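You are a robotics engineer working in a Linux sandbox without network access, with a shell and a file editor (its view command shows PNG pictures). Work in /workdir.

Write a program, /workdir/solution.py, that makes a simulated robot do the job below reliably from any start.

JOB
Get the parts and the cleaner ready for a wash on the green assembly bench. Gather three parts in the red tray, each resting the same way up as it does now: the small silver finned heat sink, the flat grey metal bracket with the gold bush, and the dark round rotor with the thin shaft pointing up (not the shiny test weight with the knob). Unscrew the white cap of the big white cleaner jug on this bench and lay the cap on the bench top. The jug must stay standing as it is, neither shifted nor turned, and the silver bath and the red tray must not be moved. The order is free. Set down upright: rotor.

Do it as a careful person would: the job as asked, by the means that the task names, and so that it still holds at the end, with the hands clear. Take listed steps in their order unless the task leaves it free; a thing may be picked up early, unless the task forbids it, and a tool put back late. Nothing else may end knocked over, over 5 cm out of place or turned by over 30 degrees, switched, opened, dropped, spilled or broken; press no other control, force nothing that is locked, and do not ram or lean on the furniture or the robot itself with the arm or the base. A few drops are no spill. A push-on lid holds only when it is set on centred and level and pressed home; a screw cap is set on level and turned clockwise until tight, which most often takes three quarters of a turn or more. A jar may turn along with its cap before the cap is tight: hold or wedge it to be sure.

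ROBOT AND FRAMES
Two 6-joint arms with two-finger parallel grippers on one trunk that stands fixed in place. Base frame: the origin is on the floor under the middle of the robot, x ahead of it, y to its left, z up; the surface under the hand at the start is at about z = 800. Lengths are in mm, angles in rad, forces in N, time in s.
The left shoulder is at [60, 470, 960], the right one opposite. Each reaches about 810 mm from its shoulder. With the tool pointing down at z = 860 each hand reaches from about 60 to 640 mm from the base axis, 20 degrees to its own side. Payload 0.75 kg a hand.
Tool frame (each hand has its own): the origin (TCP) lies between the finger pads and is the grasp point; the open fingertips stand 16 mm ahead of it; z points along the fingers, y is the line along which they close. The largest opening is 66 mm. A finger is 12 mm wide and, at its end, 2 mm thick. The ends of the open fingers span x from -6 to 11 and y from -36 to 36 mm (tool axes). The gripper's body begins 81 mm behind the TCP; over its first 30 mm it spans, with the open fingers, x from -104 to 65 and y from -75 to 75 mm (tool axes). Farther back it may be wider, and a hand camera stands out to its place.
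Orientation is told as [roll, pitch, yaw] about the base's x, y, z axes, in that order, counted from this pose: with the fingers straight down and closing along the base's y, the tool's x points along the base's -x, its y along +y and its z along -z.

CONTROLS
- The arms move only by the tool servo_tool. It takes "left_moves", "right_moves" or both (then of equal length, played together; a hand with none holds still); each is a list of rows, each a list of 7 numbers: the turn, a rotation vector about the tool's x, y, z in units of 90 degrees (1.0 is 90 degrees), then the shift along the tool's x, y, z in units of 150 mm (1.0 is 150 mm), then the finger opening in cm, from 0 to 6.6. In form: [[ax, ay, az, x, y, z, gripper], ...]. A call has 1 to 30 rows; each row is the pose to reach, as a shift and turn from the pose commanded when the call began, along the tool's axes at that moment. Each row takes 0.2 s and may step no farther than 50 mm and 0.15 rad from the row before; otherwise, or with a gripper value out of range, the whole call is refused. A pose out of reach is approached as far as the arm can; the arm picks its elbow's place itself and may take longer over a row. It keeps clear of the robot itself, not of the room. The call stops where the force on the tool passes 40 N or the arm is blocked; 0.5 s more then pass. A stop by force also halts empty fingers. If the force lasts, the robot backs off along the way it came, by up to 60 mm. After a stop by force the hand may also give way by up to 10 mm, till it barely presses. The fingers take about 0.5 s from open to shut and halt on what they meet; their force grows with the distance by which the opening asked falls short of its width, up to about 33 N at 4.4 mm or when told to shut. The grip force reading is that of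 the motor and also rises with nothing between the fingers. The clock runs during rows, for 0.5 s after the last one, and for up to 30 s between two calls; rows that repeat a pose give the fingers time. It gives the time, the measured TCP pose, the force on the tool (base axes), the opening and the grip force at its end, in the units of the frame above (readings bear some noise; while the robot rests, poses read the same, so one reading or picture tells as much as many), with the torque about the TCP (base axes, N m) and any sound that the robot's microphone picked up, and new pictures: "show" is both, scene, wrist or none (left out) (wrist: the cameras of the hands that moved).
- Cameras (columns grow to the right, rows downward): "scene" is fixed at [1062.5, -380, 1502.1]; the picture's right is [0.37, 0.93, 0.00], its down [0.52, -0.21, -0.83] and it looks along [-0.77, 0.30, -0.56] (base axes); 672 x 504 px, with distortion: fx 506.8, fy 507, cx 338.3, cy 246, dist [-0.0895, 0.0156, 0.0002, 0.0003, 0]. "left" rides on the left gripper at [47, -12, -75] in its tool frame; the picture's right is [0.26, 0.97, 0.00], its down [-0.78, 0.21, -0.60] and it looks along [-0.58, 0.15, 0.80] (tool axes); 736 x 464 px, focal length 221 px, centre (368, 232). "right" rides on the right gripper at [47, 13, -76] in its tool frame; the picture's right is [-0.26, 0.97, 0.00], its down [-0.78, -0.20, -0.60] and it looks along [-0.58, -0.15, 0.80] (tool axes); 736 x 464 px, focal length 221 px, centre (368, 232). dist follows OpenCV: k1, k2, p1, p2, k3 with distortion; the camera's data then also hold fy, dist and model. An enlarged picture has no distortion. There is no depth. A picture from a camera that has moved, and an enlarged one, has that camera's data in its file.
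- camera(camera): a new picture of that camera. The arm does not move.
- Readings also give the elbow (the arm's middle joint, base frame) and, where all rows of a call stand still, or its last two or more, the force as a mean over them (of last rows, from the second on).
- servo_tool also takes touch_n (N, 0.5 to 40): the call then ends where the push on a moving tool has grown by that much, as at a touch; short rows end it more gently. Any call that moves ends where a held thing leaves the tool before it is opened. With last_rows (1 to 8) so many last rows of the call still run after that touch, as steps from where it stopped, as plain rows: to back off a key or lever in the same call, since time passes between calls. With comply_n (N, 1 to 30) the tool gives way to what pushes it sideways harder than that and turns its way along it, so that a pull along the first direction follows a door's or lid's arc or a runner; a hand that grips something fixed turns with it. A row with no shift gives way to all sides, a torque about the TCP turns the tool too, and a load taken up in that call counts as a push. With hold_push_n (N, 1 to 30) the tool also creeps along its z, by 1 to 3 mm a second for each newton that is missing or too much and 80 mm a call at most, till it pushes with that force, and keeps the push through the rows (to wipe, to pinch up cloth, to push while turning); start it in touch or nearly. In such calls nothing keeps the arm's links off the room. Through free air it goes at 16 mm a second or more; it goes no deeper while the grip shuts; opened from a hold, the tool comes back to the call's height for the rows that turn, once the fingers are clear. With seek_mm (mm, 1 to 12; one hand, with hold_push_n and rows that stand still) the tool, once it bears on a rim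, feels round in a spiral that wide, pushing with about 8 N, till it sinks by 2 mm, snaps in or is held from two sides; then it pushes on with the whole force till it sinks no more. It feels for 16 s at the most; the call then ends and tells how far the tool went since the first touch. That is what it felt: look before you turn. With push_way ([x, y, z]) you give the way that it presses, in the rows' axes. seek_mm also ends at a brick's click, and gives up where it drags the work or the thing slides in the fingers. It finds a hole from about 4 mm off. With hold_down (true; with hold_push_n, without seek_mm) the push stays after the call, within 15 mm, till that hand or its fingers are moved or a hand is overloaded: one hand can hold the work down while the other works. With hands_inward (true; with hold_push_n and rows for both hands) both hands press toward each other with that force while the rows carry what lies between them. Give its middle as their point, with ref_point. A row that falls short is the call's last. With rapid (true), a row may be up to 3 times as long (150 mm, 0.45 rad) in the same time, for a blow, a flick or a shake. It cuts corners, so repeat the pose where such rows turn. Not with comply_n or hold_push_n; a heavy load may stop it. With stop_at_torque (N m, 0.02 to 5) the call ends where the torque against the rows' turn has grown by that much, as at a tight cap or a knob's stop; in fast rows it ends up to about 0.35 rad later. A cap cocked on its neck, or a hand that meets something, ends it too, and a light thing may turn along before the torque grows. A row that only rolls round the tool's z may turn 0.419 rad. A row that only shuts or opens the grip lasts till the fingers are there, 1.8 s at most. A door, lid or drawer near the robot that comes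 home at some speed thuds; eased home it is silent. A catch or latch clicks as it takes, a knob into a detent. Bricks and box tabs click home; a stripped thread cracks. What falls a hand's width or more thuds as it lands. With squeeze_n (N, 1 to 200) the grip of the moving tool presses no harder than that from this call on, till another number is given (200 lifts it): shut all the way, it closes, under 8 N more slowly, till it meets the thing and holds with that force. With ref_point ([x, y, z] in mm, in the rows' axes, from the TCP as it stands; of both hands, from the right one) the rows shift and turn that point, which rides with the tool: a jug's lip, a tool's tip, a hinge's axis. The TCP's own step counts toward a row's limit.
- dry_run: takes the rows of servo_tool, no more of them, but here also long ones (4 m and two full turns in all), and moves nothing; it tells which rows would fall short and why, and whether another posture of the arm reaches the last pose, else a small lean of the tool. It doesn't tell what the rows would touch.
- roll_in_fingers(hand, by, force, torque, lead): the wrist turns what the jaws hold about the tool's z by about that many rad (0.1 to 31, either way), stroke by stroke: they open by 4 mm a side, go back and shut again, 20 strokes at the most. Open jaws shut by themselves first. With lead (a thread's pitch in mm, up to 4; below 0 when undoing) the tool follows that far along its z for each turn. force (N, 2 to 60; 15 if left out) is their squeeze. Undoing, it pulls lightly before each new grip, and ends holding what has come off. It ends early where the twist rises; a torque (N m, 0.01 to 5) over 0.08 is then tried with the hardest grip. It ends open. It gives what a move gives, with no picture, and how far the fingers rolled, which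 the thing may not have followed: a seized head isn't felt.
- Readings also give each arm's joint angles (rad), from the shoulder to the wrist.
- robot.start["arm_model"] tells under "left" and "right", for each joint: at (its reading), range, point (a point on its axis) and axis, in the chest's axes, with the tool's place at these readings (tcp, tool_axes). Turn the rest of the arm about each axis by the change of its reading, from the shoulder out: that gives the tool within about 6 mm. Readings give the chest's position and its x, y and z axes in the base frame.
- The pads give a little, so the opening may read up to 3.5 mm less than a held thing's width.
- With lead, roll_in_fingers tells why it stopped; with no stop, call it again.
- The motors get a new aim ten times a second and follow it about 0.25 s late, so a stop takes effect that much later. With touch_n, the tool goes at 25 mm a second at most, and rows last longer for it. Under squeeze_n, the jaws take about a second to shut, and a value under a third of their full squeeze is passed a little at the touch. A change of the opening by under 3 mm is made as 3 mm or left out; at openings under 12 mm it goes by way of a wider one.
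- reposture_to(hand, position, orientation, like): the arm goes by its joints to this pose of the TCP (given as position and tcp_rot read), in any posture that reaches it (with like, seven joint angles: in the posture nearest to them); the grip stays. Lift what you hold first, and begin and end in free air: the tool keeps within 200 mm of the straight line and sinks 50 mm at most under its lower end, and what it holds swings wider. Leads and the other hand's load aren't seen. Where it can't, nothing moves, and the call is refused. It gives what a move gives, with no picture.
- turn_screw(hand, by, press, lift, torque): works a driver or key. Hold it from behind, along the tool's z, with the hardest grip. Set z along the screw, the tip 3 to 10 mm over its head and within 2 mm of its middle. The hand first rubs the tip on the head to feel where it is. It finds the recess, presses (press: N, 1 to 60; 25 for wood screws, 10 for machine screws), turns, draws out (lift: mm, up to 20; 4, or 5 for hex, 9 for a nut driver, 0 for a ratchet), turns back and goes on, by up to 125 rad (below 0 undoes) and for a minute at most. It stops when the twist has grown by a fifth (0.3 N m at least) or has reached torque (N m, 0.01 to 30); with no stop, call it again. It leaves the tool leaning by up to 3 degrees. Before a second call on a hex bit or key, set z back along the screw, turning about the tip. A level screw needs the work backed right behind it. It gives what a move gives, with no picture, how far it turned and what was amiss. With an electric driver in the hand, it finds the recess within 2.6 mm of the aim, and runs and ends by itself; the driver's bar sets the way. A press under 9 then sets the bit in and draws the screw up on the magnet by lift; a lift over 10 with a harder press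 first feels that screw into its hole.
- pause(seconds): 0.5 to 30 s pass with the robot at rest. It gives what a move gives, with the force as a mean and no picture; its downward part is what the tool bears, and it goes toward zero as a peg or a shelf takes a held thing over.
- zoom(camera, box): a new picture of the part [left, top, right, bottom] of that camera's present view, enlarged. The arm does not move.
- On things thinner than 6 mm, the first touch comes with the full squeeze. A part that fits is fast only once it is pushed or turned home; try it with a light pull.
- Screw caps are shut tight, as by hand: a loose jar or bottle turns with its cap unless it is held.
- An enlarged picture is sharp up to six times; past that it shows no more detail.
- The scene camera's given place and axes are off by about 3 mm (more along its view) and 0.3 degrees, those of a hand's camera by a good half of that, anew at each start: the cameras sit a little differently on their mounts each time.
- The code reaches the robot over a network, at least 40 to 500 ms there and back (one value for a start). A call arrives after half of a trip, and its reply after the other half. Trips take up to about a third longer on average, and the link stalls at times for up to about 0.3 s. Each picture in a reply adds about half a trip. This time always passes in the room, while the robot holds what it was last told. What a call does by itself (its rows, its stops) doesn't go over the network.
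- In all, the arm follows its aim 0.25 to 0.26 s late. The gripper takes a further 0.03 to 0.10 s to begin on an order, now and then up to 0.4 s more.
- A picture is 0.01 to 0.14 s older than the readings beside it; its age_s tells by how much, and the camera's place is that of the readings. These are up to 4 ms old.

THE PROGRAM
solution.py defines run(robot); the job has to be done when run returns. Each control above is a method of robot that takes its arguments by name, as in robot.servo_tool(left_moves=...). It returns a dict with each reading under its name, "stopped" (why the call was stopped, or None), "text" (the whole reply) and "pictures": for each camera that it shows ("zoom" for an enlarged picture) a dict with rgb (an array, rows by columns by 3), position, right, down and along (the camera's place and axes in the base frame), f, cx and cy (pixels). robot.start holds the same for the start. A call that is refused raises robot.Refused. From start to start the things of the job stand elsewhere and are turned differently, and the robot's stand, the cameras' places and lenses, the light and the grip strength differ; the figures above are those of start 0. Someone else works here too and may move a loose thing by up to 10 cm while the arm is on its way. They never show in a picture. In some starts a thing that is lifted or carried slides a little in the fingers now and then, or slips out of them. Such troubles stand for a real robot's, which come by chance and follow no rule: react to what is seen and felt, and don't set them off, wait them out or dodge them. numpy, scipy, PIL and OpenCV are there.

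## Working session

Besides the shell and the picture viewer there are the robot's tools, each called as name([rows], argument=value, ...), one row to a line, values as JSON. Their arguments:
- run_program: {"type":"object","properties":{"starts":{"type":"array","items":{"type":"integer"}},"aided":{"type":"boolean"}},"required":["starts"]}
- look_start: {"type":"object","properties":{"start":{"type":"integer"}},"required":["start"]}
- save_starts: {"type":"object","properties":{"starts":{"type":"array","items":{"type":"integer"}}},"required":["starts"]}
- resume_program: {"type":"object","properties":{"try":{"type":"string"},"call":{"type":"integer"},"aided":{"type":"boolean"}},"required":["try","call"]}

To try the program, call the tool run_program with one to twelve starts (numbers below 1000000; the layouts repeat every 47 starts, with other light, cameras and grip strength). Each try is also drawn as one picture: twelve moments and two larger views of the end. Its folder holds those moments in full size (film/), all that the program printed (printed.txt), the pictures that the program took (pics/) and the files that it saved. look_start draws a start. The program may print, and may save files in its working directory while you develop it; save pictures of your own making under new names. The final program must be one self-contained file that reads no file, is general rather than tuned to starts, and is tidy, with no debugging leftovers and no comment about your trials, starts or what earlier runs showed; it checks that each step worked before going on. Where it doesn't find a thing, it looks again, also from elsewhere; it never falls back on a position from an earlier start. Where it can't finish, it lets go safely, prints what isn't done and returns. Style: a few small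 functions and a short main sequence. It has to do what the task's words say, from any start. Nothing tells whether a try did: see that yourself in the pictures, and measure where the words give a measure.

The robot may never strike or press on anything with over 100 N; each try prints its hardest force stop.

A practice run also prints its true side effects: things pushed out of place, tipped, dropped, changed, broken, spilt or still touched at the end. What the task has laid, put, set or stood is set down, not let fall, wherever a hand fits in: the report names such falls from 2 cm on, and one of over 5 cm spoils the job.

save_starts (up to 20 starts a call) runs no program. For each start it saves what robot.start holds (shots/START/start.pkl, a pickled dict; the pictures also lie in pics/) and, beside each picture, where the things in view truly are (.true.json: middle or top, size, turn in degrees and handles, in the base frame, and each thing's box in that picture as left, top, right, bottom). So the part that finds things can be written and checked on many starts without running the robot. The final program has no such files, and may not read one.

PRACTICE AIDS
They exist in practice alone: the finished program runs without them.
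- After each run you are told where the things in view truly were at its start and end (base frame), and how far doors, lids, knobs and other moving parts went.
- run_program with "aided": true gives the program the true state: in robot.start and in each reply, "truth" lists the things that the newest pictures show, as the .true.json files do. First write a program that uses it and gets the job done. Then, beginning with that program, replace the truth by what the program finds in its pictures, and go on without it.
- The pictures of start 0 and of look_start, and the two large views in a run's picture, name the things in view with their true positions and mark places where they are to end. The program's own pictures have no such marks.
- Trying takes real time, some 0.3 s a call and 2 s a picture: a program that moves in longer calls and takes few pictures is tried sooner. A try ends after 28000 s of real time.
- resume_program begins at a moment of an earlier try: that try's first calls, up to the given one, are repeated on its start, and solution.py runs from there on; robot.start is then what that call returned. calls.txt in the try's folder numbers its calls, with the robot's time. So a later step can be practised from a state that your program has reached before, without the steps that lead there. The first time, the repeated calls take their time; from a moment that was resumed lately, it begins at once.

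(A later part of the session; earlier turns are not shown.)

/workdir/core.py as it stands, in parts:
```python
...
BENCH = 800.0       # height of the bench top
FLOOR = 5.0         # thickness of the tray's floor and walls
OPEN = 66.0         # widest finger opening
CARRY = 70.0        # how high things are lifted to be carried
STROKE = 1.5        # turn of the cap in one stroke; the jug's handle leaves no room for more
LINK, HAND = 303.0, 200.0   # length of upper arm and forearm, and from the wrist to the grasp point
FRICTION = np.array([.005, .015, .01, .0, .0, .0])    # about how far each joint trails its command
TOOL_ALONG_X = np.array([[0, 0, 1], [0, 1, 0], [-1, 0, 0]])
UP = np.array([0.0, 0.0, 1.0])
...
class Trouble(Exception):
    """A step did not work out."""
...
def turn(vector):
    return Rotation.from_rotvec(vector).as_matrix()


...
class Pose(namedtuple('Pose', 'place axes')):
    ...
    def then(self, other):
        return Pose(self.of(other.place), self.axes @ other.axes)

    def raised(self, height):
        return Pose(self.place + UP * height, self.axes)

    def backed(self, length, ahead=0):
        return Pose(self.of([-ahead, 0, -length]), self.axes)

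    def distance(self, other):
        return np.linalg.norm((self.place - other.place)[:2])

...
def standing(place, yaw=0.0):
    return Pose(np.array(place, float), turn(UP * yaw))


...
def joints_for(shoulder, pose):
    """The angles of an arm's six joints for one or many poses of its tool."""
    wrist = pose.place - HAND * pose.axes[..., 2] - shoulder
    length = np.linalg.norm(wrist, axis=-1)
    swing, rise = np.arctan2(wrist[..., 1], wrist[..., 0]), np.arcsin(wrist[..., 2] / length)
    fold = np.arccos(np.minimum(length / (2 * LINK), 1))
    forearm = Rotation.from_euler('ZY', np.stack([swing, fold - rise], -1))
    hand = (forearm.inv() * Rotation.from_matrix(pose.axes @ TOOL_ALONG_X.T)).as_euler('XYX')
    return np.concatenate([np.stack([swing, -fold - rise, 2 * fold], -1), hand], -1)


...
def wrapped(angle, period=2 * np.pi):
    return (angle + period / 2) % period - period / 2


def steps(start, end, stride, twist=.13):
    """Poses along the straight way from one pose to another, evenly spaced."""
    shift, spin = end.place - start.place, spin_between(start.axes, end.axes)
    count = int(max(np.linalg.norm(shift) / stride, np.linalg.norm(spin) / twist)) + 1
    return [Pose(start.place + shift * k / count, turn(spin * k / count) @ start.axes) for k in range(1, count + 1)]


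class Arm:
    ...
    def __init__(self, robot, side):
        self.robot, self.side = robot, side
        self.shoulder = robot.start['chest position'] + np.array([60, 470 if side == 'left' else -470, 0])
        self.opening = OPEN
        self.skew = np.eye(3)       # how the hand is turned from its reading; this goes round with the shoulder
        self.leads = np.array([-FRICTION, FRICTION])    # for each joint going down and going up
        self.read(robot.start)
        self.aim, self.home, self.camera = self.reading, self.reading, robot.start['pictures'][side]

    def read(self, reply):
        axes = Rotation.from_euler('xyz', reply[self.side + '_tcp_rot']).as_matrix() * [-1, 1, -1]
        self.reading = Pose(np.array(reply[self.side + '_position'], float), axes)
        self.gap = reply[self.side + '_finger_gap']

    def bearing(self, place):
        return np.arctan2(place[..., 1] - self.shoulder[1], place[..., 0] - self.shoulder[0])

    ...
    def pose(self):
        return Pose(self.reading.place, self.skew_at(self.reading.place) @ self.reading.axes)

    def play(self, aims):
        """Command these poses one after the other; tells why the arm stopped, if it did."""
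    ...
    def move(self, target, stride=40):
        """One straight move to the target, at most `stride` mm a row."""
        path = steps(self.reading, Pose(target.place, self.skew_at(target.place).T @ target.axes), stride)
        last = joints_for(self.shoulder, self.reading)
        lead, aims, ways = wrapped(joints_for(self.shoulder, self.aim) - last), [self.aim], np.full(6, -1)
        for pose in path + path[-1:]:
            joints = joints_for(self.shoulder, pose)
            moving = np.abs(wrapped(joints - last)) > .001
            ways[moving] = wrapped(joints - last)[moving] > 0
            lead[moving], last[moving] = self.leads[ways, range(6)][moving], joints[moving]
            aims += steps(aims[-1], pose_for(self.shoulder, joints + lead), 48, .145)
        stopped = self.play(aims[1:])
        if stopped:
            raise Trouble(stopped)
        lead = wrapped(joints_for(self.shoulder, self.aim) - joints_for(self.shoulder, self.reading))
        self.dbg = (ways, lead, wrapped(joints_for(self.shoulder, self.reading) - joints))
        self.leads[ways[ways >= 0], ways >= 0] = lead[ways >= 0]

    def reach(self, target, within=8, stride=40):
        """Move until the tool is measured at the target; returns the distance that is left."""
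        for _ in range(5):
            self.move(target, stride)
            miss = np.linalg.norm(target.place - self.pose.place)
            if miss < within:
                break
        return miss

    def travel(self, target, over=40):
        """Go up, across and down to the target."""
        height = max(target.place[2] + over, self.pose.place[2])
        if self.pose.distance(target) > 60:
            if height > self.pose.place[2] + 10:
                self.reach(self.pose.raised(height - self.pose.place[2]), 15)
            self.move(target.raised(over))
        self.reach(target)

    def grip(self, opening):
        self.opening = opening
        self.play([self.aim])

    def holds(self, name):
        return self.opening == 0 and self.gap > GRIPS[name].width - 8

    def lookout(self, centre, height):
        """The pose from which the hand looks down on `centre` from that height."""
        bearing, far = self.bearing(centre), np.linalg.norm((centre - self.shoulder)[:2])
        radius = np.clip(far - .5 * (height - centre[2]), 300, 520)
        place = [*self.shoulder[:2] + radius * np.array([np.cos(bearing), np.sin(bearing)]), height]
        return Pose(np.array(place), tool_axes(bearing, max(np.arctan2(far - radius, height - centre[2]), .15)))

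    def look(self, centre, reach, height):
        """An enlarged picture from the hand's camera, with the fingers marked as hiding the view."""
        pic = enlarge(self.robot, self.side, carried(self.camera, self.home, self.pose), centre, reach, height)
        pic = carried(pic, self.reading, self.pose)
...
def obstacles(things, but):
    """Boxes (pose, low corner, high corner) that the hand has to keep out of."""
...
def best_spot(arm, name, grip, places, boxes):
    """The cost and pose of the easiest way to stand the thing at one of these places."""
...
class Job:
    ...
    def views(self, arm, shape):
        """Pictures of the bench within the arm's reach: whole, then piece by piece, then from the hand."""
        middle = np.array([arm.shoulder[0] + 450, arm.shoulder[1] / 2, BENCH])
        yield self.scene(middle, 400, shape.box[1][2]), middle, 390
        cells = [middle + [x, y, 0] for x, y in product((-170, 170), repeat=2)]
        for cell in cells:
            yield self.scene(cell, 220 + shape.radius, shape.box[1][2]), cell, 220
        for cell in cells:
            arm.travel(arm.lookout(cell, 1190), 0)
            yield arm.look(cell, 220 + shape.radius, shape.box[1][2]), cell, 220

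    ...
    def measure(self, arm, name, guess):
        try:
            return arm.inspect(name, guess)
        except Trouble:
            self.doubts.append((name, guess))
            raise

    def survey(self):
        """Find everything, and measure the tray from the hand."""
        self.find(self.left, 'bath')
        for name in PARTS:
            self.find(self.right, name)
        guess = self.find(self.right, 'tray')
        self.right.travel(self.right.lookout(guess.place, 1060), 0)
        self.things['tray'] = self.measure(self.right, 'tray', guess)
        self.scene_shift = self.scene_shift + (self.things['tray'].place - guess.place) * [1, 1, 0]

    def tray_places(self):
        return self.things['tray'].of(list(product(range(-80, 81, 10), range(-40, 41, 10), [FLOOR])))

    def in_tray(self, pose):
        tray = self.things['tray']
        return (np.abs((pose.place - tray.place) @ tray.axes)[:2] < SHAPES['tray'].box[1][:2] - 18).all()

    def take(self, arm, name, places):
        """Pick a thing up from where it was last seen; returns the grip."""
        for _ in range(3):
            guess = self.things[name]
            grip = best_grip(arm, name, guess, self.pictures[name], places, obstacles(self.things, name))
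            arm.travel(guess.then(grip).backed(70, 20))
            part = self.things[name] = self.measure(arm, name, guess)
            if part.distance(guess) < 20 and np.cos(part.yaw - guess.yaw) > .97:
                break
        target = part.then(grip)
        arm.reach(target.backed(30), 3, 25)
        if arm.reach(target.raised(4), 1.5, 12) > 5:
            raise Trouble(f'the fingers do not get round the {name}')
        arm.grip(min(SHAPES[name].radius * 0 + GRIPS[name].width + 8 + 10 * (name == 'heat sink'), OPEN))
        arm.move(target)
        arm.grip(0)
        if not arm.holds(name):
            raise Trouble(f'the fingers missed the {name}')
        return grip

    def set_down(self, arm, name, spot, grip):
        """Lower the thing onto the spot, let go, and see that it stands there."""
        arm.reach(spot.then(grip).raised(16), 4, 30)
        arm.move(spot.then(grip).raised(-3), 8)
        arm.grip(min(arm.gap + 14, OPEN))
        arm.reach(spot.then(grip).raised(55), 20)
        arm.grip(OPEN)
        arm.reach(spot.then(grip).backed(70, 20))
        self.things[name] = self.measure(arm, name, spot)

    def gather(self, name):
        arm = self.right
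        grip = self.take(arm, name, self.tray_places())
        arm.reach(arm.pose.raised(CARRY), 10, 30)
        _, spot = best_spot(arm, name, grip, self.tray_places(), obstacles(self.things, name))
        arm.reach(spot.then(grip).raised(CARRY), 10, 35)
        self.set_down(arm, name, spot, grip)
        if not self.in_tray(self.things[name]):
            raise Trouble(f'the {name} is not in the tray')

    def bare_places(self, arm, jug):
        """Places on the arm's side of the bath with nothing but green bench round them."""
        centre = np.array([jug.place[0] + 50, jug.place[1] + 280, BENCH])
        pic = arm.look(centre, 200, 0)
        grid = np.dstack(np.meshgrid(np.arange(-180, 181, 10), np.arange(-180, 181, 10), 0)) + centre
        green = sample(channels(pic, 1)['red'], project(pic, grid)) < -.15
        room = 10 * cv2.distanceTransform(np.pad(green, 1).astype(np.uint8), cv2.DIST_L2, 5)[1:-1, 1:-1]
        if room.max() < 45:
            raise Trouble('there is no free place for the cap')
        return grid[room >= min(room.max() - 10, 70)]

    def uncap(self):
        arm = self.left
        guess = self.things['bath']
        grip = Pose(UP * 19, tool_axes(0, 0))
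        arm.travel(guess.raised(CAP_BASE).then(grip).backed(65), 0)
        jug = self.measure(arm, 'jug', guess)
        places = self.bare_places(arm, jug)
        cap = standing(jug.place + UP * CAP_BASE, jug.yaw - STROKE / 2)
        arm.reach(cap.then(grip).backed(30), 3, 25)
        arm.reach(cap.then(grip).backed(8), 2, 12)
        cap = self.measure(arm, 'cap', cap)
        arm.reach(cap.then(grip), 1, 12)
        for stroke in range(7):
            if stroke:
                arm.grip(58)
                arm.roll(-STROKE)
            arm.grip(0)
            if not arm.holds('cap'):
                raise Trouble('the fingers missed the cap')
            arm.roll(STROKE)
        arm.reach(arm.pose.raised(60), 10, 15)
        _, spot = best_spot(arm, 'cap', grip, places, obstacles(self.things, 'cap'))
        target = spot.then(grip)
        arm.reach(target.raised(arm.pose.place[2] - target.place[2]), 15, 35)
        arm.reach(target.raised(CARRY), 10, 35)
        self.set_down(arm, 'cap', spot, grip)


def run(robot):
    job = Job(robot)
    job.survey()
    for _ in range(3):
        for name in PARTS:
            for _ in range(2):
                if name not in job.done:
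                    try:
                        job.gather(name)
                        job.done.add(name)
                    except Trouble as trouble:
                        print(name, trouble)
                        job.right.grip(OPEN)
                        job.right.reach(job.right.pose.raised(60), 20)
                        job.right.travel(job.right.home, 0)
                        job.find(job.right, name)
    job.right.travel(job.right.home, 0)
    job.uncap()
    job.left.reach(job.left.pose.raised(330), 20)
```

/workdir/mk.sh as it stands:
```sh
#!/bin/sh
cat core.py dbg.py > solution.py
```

```bash
cd /workdir; sed -e 's/  */ /g; s/\[ /[/g; s/ \]/]/g' runs/014_start3/log.txt; echo;  sed -e 's/  */ /g; s/\[ /[/g; s/ \]/]/g' runs/014_start6/log.txt | awk 'NR%2==1'
```

```text
400 -300 1050 err [0. 0.3 -3.9] ways ++---- lead [2 5 -10 4 -3 -4] qerr [3 10 0 -4 3 4]
400 -300 1050 err [2.4 -0.7 -2.8] ways --.+-- lead [-3 -24 -8 5 0 -2] qerr [-2 9 -2 -5 -3 -1]
540 -240 940 err [-1.3 -0.5 -0.5] ways -+-+-- lead [-3 5 -11 5 -7 -2] qerr [0 0 0 0 7 0]
540 -240 940 err [1.5 0.6 0.4] ways ....-. lead [-2 3 -7 2 -4 0] qerr [-1 2 -4 3 -3 -3]
550 -238 900 err [-2.3 -1.4 -2.6] ways -++.-- lead [-3 6 2 5 -5 -4] qerr [0 -1 8 -3 1 2]
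550 -238 900 err [-0.6 -1. -1.4] ways ..-+-- lead [-3 6 -15 7 -4 -5] qerr [-1 0 4 -2 -1 1]
555 -238 880 err [0.8 0.5 1.4] ways -+-+-- lead [-4 5 -8 10 -10 -9] qerr [1 1 -7 -3 6 3]
555 -238 880 err [1.6 0.1 1.2] ways --++-- lead [-4 -26 8 13 -11 -10] qerr [0 2 -6 -2 2 1]
555 -238 950 err [-1.4 -0.6 -7.5] ways .--++. lead [-3 -34 -18 8 6 -6] qerr [-1 8 10 5 -6 -4]
555 -238 950 err [0.2 1.2 -0.1] ways +---++ lead [2 -38 -11 0 1 2] qerr [0 4 -6 4 5 -2]
555 -238 900 err [0. -0.1 -1.7] ways .++--. lead [1 2 8 3 -10 1] qerr [1 3 1 -3 -2 1]
555 -238 900 err [-1.4 0.2 -2.5] ways .-.++. lead [0 -41 5 6 -1 1] qerr [1 3 2 2 2 -1]
550 -235 900 err [1.1 0.4 -0.5] ways +-+--+ lead [0 -42 8 9 -3 -3] qerr [1 2 0 -6 -7 5]
550 -235 900 err [-1.4 -0.8 -0.5] ways --.++- lead [-5 -41 5 9 -5 -11] qerr [1 -1 3 -3 5 1]
555 -240 900 err [1.6 0.8 1.5] ways -+-+.- lead [-5 1 -5 8 -5 -8] qerr [0 1 -7 1 0 -3]
555 -240 900 err [1.1 0.1 1.3] ways .-+-.+ lead [-3 -42 13 7 -8 -5] qerr [-1 1 -6 2 3 2]
470 0 930 err [-0.6 -0.3 -1.2] ways ++-++- lead [-1 -2 -3 12 -11 -8] qerr [1 2 -2 -4 5 0]
470 0 930 err [-1.1 0.2 -1.2] ways --++-. lead [-6 -44 15 12 -9 -8] qerr [2 2 -2 0 6 0]
470 0 890 err [-0.3 -2.7 -2.9] ways -+++-- lead [-3 -2 10 8 -13 1] qerr [-4 1 6 4 4 -10]
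470 0 890 err [1.9 -1.6 -2.1] ways +.---+ lead [2 -4 -7 9 -6 -3] qerr [-3 2 4 -2 -7 -2]
470 0 950 err [-0.3 -0.1 -2.1] ways +---++ lead [0 -40 -24 16 8 -5] qerr [2 -5 17 -7 -19 2]
470 0 950 err [-0.3 0.6 5.8] ways -+-++- lead [-4 4 -18 10 1 0] qerr [1 -6 -7 -2 7 1]
330 -420 930 err [2.1 4.1 6.2] ways --+-+- lead [-9 -26 18 1 -1 -12] qerr [4 -13 -8 15 2 12]
330 -420 930 err [-0.4 0. -0.8] ways -++--- lead [-7 3 16 -1 -4 -6] qerr [-1 1 2 2 -1 -6]
330 -420 880 err [-1.5 -0.2 0.6] ways ++++-- lead [4 9 11 3 -6 3] qerr [-4 -6 5 7 2 -10]
330 -420 880 err [4.8 0. 2.5] ways ++---+ lead [7 7 -5 -3 -6 6] qerr [-3 3 -13 2 -1 -11]
333 -417 880 err [0.2 -1.3 -0.4] ways +++-.+ lead [10 6 10 0 -4 9] qerr [-3 1 1 -3 -2 -3]
333 -417 880 err [-1. 0.7 -1.5] ways +..+++ lead [5 3 7 6 1 5] qerr [5 3 3 -3 -2 4]
330 -420 877 err [0. -2.1 1.4] ways --++-- lead [0 -20 8 7 -7 -2] qerr [-7 -7 2 -1 2 5]
330 -420 877 err [1. 1.2 1.3] ways ++-+-- lead [4 12 -7 2 -1 -3] qerr [1 -6 1 5 -6 1]
330 -420 950 err [-1. 1.1 -1.5] ways ----++ lead [-5 -17 -15 0 10 3] qerr [5 -3 8 0 -9 2]
330 -420 950 err [0.9 -1.5 -0.1] ways -+-.+- lead [1 7 -10 1 6 4] qerr [-6 5 -4 0 4 -7]
400 -350 900 err [-1. -0.8 0.9] ways ++--++ lead [4 10 -11 0 1 5] qerr [-1 -4 1 0 5 -2]
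400 -350 900 err [1.1 0.2 -0.2] ways .+-.-+ lead [4 4 -4 1 -7 6] qerr [0 6 -7 -1 6 0]
400 -350 880 err [-0.3 -0.2 0.9] ways .++--+ lead [2 9 4 6 -4 -2] qerr [2 -5 5 -6 -4 8]
400 -350 880 err [-1.4 -0.7 -2.1] ways -+-++- lead [-1 7 -10 7 4 -3] qerr [2 2 6 -5 -3 7]
300 -470 1158 err [0.9 -0.9 -3.] ways -+-++- lead [6 2 -16 3 6 5] qerr [-7 5 6 4 -2 -8]
300 -470 1158 err [0.4 -0.6 0.3] ways +---++ lead [11 -19 -13 1 6 10] qerr [-7 2 -2 5 1 -12]

400 -300 1050 err [-0.7 1.5 -2.7] ways ++---- lead [-1 4 -5 2 -9 -5] qerr [6 11 -5 -2 9 5]
540 -240 940 err [-0.1 -2.8 0.6] ways -+-+-- lead [-5 7 -7 10 -13 -7] qerr [-3 -3 1 -6 5 2]
550 -238 900 err [0.6 0.3 -0.3] ways -++--. lead [-5 3 8 4 -8 -1] qerr [1 -1 5 -2 -11 0]
555 -238 880 err [-1.1 0. 0.5] ways -+.+-- lead [-7 0 0 10 -18 -7] qerr [1 0 -3 -2 10 6]
555 -238 950 err [-1.3 1.5 -8.4] ways +---++ lead [0 -39 -6 2 -2 3] qerr [3 13 4 3 -3 -3]
555 -238 900 err [0.9 -0.1 1.6] ways .++.-- lead [-3 5 4 2 -1 -4] qerr [-1 -4 4 0 -8 0]
550 -235 900 err [1.4 0.3 2.] ways +-+--+ lead [0 -42 11 5 -4 -2] qerr [0 1 -7 -4 4 5]
555 -240 900 err [-1.4 0.7 -0.8] ways -+-++- lead [-5 1 -7 6 -3 -8] qerr [1 0 2 5 2 1]
470 0 930 err [1.6 -2.1 -5.7] ways ++-++- lead [3 -8 0 10 -6 -4] qerr [-3 9 -1 -4 2 -4]
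470 0 890 err [1.4 -0.9 4.3] ways -+++-- lead [-2 -5 18 8 -16 2] qerr [-3 -3 -9 1 14 -7]
470 0 950 err [-1.7 -0.8 -3.5] ways +---++ lead [2 -43 -15 7 3 4] qerr [2 -3 15 -2 -9 -1]
330 -420 930 err [-2.1 2.5 4.1] ways --+-+- lead [-8 -19 8 0 1 -7] qerr [6 -24 9 7 -3 10]
330 -420 880 err [1.8 1.3 0.6] ways ++++-- lead [6 10 6 -5 -4 12] qerr [-4 -3 2 15 -11 -17]
333 -417 880 err [0.8 -0.2 0.3] ways ++-+++ lead [4 8 -9 -1 5 4] qerr [1 1 -2 -4 0 0]
330 -420 877 err [0. -0.5 -0.2] ways --++-- lead [-4 -21 11 3 -6 -2] qerr [-3 2 -1 2 3 14]
330 -420 950 err [-1.3 0.3 0.1] ways ----++ lead [-6 -16 -11 2 2 1] qerr [2 -3 2 -1 3 4]
400 -350 900 err [-0.6 0.3 -0.6] ways ++--++ lead [-2 8 -10 6 -1 -5] qerr [3 2 0 -4 3 5]
400 -350 880 err [-0.1 -1.6 -0.9] ways -++--+ lead [-3 3 12 3 -10 1] qerr [-4 5 -4 3 9 -6]
300 -470 1158 err [0.9 1. 0.7] ways -+-++- lead [-1 7 -11 -1 8 -5] qerr [-2 -4 1 7 -9 -1]
```

```bash
cd /workdir; python - <<'E'
s=open('core.py').read()
s=s.replace("FRICTION = np.array([.005, .015, .01, .0, .0, .0])    # about how far each joint trails its command\n",
"LEADS = np.array([[-4, -30, -12, 0, -6, -4], [3, 5, 9, 5, 2, 4]]) / 1000   # how far joints trail, going down and up\n")
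s=s.replace("self.leads = np.array([-FRICTION, FRICTION])    # for each joint going down and going up","self.leads = LEADS.copy()")
s=s.replace("fold = np.arccos(np.minimum(length / (2 * LINK), 1))","fold = np.arccos(np.minimum(length / (2 * LINK), .985))")
a=s.index("        lead = wrapped(joints_for(self.shoulder, self.aim) - joints_for(self.shoulder, self.reading))")
b=s.index("    def holds(self, name):")
s=s[:a]+'''        lead = wrapped(joints_for(self.shoulder, self.aim) - joints_for(self.shoulder, self.reading))
        self.leads += .7 * (ways == [[0], [1]]) * (lead - self.leads)
        self.leads = self.leads.clip(LEADS - .03, LEADS + .03)

    def reach(self, target, within=8, stride=40):
        """Move until the tool is measured at the target; returns the distance that is left."""
        for _ in range(4):
            self.move(target, stride)
            miss = np.linalg.norm(target.place - self.pose.place)
            if miss < within:
                break
        return miss

    def cross(self, target):
        """Move to a far target, turning the hand the way that the wrist allows."""
        start, end = (self.bearing(p.place) + wrapped(p.yaw - self.bearing(p.place)) for p in (self.pose, target))
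        if abs(end - start) > 2.5:
            self.move(Pose((self.pose.place + target.place) / 2, turn(UP * (end - start) / 2) @ self.pose.axes))
        self.move(target)

    def travel(self, target):
        """Go up, across and down to the target."""
        if self.pose.distance(target) > 60:
            if self.pose.place[2] < CLEAR - 10:
                self.move(self.pose.raised(CLEAR - self.pose.place[2]))
            self.cross(target.raised(max(CLEAR - target.place[2], 0)))
        self.reach(target)

    def grip(self, opening):
        self.opening = opening
        self.play([self.aim])

    def roll(self, angle):
        """Turn about the fingers' axis, anticlockwise seen from above."""
        stopped = self.play(steps(self.aim, self.aim.then(standing([0, 0, 0], -angle)), 1, .3))
        if stopped:
            raise Trouble(stopped)

'''+s[b:]
s=s.replace("STROKE = 1.5 ","CLEAR = 940.0       # height at which the empty hand crosses the bench\nSTROKE = 1.5 ")
s=s.replace("FLOOR = 5.0 ","FLOOR = 4.0 ")
s=s.replace("arm.lookout(cell, 1190), 0)","arm.lookout(cell, 1190))").replace("guess.place, 1060), 0)","guess.place, 1060))").replace(".backed(65), 0)",".backed(65))").replace("job.right.home, 0)","job.right.home)")
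a=s.index("        target = part.then(grip)\n")
b=s.index("    def bare_places(")
s=s[:a]+'''        target = part.then(grip)
        arm.reach(target.backed(30), 3, 25)
        if arm.reach(target.raised(3), 2.5, 10) > 5:
            raise Trouble(f'the fingers do not get round the {name}')
        arm.grip(0)
        if not arm.holds(name):
            raise Trouble(f'the fingers missed the {name}')
        return grip

    def set_down(self, arm, name, spot, grip):
        """Lower the thing onto the spot, let go, and see that it stands there."""
        arm.reach(spot.then(grip).raised(25), 3, 25)
        arm.move(spot.then(grip).raised(-1), 8)
        arm.grip(min(arm.gap + 14, OPEN))
        arm.move(spot.then(grip).raised(55), 20)
        arm.grip(OPEN)
        arm.reach(spot.then(grip).backed(70, 20))
        self.things[name] = self.measure(arm, name, spot)

    def gather(self, name):
        arm = self.right
        grip = self.take(arm, name, self.tray_places())
        arm.move(arm.pose.raised(CARRY), 15)
        _, spot = best_spot(arm, name, grip, self.tray_places(), obstacles(self.things, name))
        arm.cross(spot.then(grip).raised(CARRY))
        self.things['tray'] = self.measure(arm, 'tray', self.things['tray'])
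        _, spot = best_spot(arm, name, grip, self.tray_places(), obstacles(self.things, name))
        arm.cross(spot.then(grip).raised(CARRY))
        self.set_down(arm, name, spot, grip)
        if not self.in_tray(self.things[name]):
            raise Trouble(f'the {name} is not in the tray')

'''+s[b:]
s=s.replace("""        arm.reach(arm.pose.raised(60), 10, 15)
""","""        arm.move(arm.pose.raised(60), 12)
""").replace("""        arm.reach(target.raised(arm.pose.place[2] - target.place[2]), 15, 35)
        arm.reach(target.raised(CARRY), 10, 35)
""","""        arm.cross(target.raised(arm.pose.place[2] - target.place[2]))
        arm.move(target.raised(CARRY))
""").replace("job.left.reach(job.left.pose.raised(330), 20)","job.left.travel(job.left.home)").replace("job.right.reach(job.right.pose.raised(60), 20)","job.right.move(job.right.pose.raised(60), 20)")
open('core.py','w').write(s)
E
./mk.sh
```

```text
(no output)
```

run_program(starts=[3,0,7], aided=true)

```text
start 3: the program ran to its end; ended at 450 s after 306 calls; force stops 0; side effects: lot rotor tipped; lot rotor was dropped, not set down; picture: runs/015_start3/film.png
truly, at the start (base frame, mm): heat sink middle [401.0, -349.0, 811.0], turned -156.0 degrees; tray middle [478.0, 27.0, 811.0], turned 180.0 degrees; bracket middle [559.0, -241.0, 811.0], turned -22.0 degrees; magnet rotor middle [615.0, -116.0, 825.0], turned 161.0 degrees; cleaner jug middle [449.0, 261.0, 997.0], turned 0.0 degrees; assembly bench top top [704.0, 450.0, 800.0], turned -90.0 degrees; cleaner jug cap middle [404.0, 261.0, 1108.0], turned 0.0 degrees; ultrasonic bath middle [445.0, 265.0, 890.0], turned 0.0 degrees
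truly, at the end (base frame, mm): heat sink middle [430.0, 6.0, 815.0], turned -119.0 degrees; tray middle [478.0, 27.0, 811.0], turned 180.0 degrees; bracket middle [431.0, 22.0, 837.0], turned 44.0 degrees; magnet rotor middle [536.0, -10.0, 822.0], turned -150.0 degrees; cleaner jug middle [449.0, 261.0, 997.0], turned 0.0 degrees; assembly bench top top [704.0, 450.0, 800.0], turned -90.0 degrees; cleaner jug cap middle [404.0, 261.0, 1108.0], turned 0.0 degrees; ultrasonic bath middle [445.0, 265.0, 890.0], turned 0.0 degrees; bracket bush middle [431.0, 22.0, 849.0], slid to 0.0 (shut 0.0, open 8.0); control unit screw middle [668.0, -3.0, 835.0], slid to 6.0 (shut 0.0, open 6.0); connector pin row middle [730.0, -90.0, 826.0], slid to 0.0 (shut 0.0, open 6.0)
truly, parts that move: bracket bush slides from 0 (shut) to 8 (open) mm: 0 at the start, 0 to 0 on the way, 0 at the end; ultrasonic bath timer knob turns from 0 (shut) to 270 (open) degrees: 0 at the start, 0 to 0 on the way, 0 at the end; control unit screw slides from 0 (shut) to 6 (open) mm: 6 at the start, 0 to 6 on the way, 6 at the end; ultrasonic bath power button slides from 0 (shut) to 2 (open) mm: -0 at the start, -0 to -0 on the way, -0 at the end; control unit lid turns from 0 (shut) to 110 (open) degrees: -0 at the start, -0 to -0 on the way, -0 at the end; connector pin row slides from 0 (shut) to 6 (open) mm: 0 at the start, 0 to 0 on the way, 0 at the end; ioniser power switch turns from 0 (shut) to 90 (open) degrees: 0 at the start, 0 to 0 on the way, 0 at the end; control unit lid turns from 0 (shut) to 110 (open) degrees: -0 at the start, -0 to -0 on the way, -0 at the end
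bracket stopped in row 3 (right hand): the held thing left the tool; the commanded pose is now the measured one
bracket stopped in row 3 (right hand): the held thing left the tool; the commanded pose is now the measured one
rotor the hand does not see the tray standing where it was expected
rotor the hand does not see the tray standing where it was expected
bracket the hand does not see the bracket standing where it was expected
bracket the hand does not see the bracket standing where it was expected
rotor the hand does not see the rotor standing where it was expected
rotor the hand does not see the rotor standing where it was expected
bracket the hand does not see the bracket standing where it was expected
bracket the hand does not see the bracket standing where it was expected
rotor the hand does not see the rotor standing where it was expected
rotor the hand does not see the rotor standing where it was expected
un_path>.Trouble: the hand does not see the rotor standing where it was expected

During handling of the above exception, another exception occurred:

Traceback (most recent call last):
  File "solution.py", line 774, in run
    try: _run(_Spy(robot))
         ~~~~^^^^^^^^^^^^^
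  File "solution.py", line 716, in run
    job.find(job.right, name)
    ~~~~~~~~^^^^^^^^^^^^^^^^^
  File "solution.py", line 747, in new
    try: r = old(*a, **k)
             ~~~^^^^^^^^^
  File "solution.py", line 593, in find
    raise Trouble(f'the {name} was not found')
<run_path>.Trouble: the rotor was not found

start 0: the program ran to its end; ended at 277 s after 193 calls; force stops 0; side effects: none; picture: runs/015_start0/film.png
truly, at the start (base frame, mm): heat sink middle [319.0, -457.0, 811.0], turned -32.0 degrees; tray middle [350.0, -96.0, 811.0], turned -177.0 degrees; bracket middle [423.0, -355.0, 811.0], turned 130.0 degrees; magnet rotor middle [512.0, -222.0, 825.0], turned 176.0 degrees; cleaner jug middle [349.0, 167.0, 997.0], turned 0.0 degrees; assembly bench top top [604.0, 250.0, 800.0], turned -90.0 degrees; cleaner jug cap middle [304.0, 167.0, 1108.0], turned 0.0 degrees; bracket bush middle [423.0, -355.0, 823.0], slid to 0.0 (shut 0.0, open 8.0); ultrasonic bath middle [345.0, 171.0, 890.0], turned 0.0 degrees; loaded housing middle [545.0, 394.0, 811.0], turned -90.0 degrees; circuit board middle [545.0, 394.0, 810.0], turned -90.0 degrees; cover middle [549.0, 536.0, 805.0], turned -89.0 degrees
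truly, at the end (base frame, mm): heat sink middle [280.0, -92.0, 815.0], turned 0.0 degrees; tray middle [350.0, -96.0, 811.0], turned -177.0 degrees; bracket middle [360.0, -94.0, 815.0], turned -119.0 degrees; magnet rotor middle [433.0, -112.0, 829.0], turned 161.0 degrees; cleaner jug middle [349.0, 169.0, 997.0], turned -1.0 degrees; assembly bench top top [604.0, 250.0, 800.0], turned -90.0 degrees; cleaner jug cap middle [304.0, 405.0, 811.0], turned 176.0 degrees; ultrasonic bath middle [345.0, 171.0, 890.0], turned 0.0 degrees; loaded housing middle [545.0, 394.0, 811.0], turned -90.0 degrees; circuit board middle [545.0, 394.0, 810.0], turned -90.0 degrees; cover middle [549.0, 536.0, 805.0], turned -89.0 degrees
truly, parts that move: bracket bush slides from 0 (shut) to 8 (open) mm: 0 at the start, 0 to 0 on the way, 0 at the end; ultrasonic bath timer knob turns from 0 (shut) to 270 (open) degrees: 0 at the start, 0 to 0 on the way, 0 at the end; control unit screw slides from 0 (shut) to 6 (open) mm: 6 at the start, 0 to 6 on the way, 0 at the end; ultrasonic bath power button slides from 0 (shut) to 2 (open) mm: -0 at the start, -0 to -0 on the way, -0 at the end; control unit lid turns from 0 (shut) to 110 (open) degrees: -0 at the start, -0 to -0 on the way, -0 at the end; connector pin row slides from 0 (shut) to 6 (open) mm: 0 at the start, 0 to 0 on the way, 0 at the end; ioniser power switch turns from 0 (shut) to 90 (open) degrees: 0 at the start, 0 to 0 on the way, 0 at the end; control unit lid turns from 0 (shut) to 110 (open) degrees: -0 at the start, -0 to -0 on the way, -0 at the end
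bracket the hand does not see the tray standing where it was expected
bracket the hand does not see the tray standing where it was expected
bracket the hand does not see the tray standing where it was expected
bracket the hand does not see the tray standing where it was expected
bracket the hand does not see the tray standing where it was expected
bracket the hand does not see the tray standing where it was expected

start 7: the program ran to its end; ended at 225 s after 177 calls; force stops 0; side effects: none; picture: runs/015_start7/film.png
truly, at the start (base frame, mm): heat sink middle [523.0, -164.0, 811.0], turned -77.0 degrees; tray middle [455.0, 62.0, 811.0], turned 81.0 degrees; bracket middle [557.0, -311.0, 811.0], turned -115.0 degrees; magnet rotor middle [731.0, -336.0, 825.0], turned -173.0 degrees; cleaner jug middle [499.0, 294.0, 997.0], turned 0.0 degrees; assembly bench top top [754.0, 400.0, 800.0], turned -90.0 degrees; cleaner jug cap middle [454.0, 294.0, 1108.0], turned 0.0 degrees; ultrasonic bath middle [495.0, 298.0, 890.0], turned 0.0 degrees; bracket bush middle [557.0, -311.0, 823.0], slid to 0.0 (shut 0.0, open 8.0)
truly, at the end (base frame, mm): heat sink middle [432.0, 104.0, 815.0], turned 25.0 degrees; tray middle [455.0, 62.0, 811.0], turned 81.0 degrees; bracket middle [448.0, 23.0, 815.0], turned -135.0 degrees; magnet rotor middle [731.0, -336.0, 825.0], turned -173.0 degrees; cleaner jug middle [499.0, 294.0, 997.0], turned 0.0 degrees; assembly bench top top [754.0, 400.0, 800.0], turned -90.0 degrees; cleaner jug cap middle [454.0, 294.0, 1108.0], turned 0.0 degrees; ultrasonic bath middle [495.0, 298.0, 890.0], turned 0.0 degrees; bracket bush middle [448.0, 23.0, 827.0], slid to 0.0 (shut 0.0, open 8.0)
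truly, parts that move: bracket bush slides from 0 (shut) to 8 (open) mm: 0 at the start, 0 to 0 on the way, 0 at the end; ultrasonic bath timer knob turns from 0 (shut) to 270 (open) degrees: 0 at the start, 0 to 0 on the way, 0 at the end; ultrasonic bath power button slides from 0 (shut) to 2 (open) mm: -0 at the start, -0 to -0 on the way, -0 at the end; control unit screw slides from 0 (shut) to 6 (open) mm: 6 at the start, 0 to 6 on the way, 6 at the end; control unit lid turns from 0 (shut) to 110 (open) degrees: -0 at the start, -0 to -0 on the way, -0 at the end; connector pin row slides from 0 (shut) to 6 (open) mm: 0 at the start, 0 to 0 on the way, 0 at the end; ioniser power switch turns from 0 (shut) to 90 (open) degrees: 0 at the start, 0 to 0 on the way, 0 at the end; control unit lid turns from 0 (shut) to 110 (open) degrees: -0 at the start, -0 to -0 on the way, -0 at the end
heat sink the hand does not see the tray standing where it was expected
heat sink the hand does not see the tray standing where it was expected
rotor the hand does not see the rotor standing where it was expected
rotor the hand does not see the rotor standing where it was expected
heat sink the hand does not see the tray standing where it was expected
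heat sink the hand does not see the tray standing where it was expected
rotor the hand does not see the rotor standing where it was expected
un_path>.Trouble: the hand does not see the rotor standing where it was expected

During handling of the above exception, another exception occurred:

Traceback (most recent call last):
  File "solution.py", line 774, in run
    try: _run(_Spy(robot))
         ~~~~^^^^^^^^^^^^^
  File "solution.py", line 716, in run
    job.find(job.right, name)
    ~~~~~~~~^^^^^^^^^^^^^^^^^
  File "solution.py", line 747, in new
    try: r = old(*a, **k)
             ~~~^^^^^^^^^
  File "solution.py", line 593, in find
    raise Trouble(f'the {name} was not found')
<run_path>.Trouble: the rotor was not found
```

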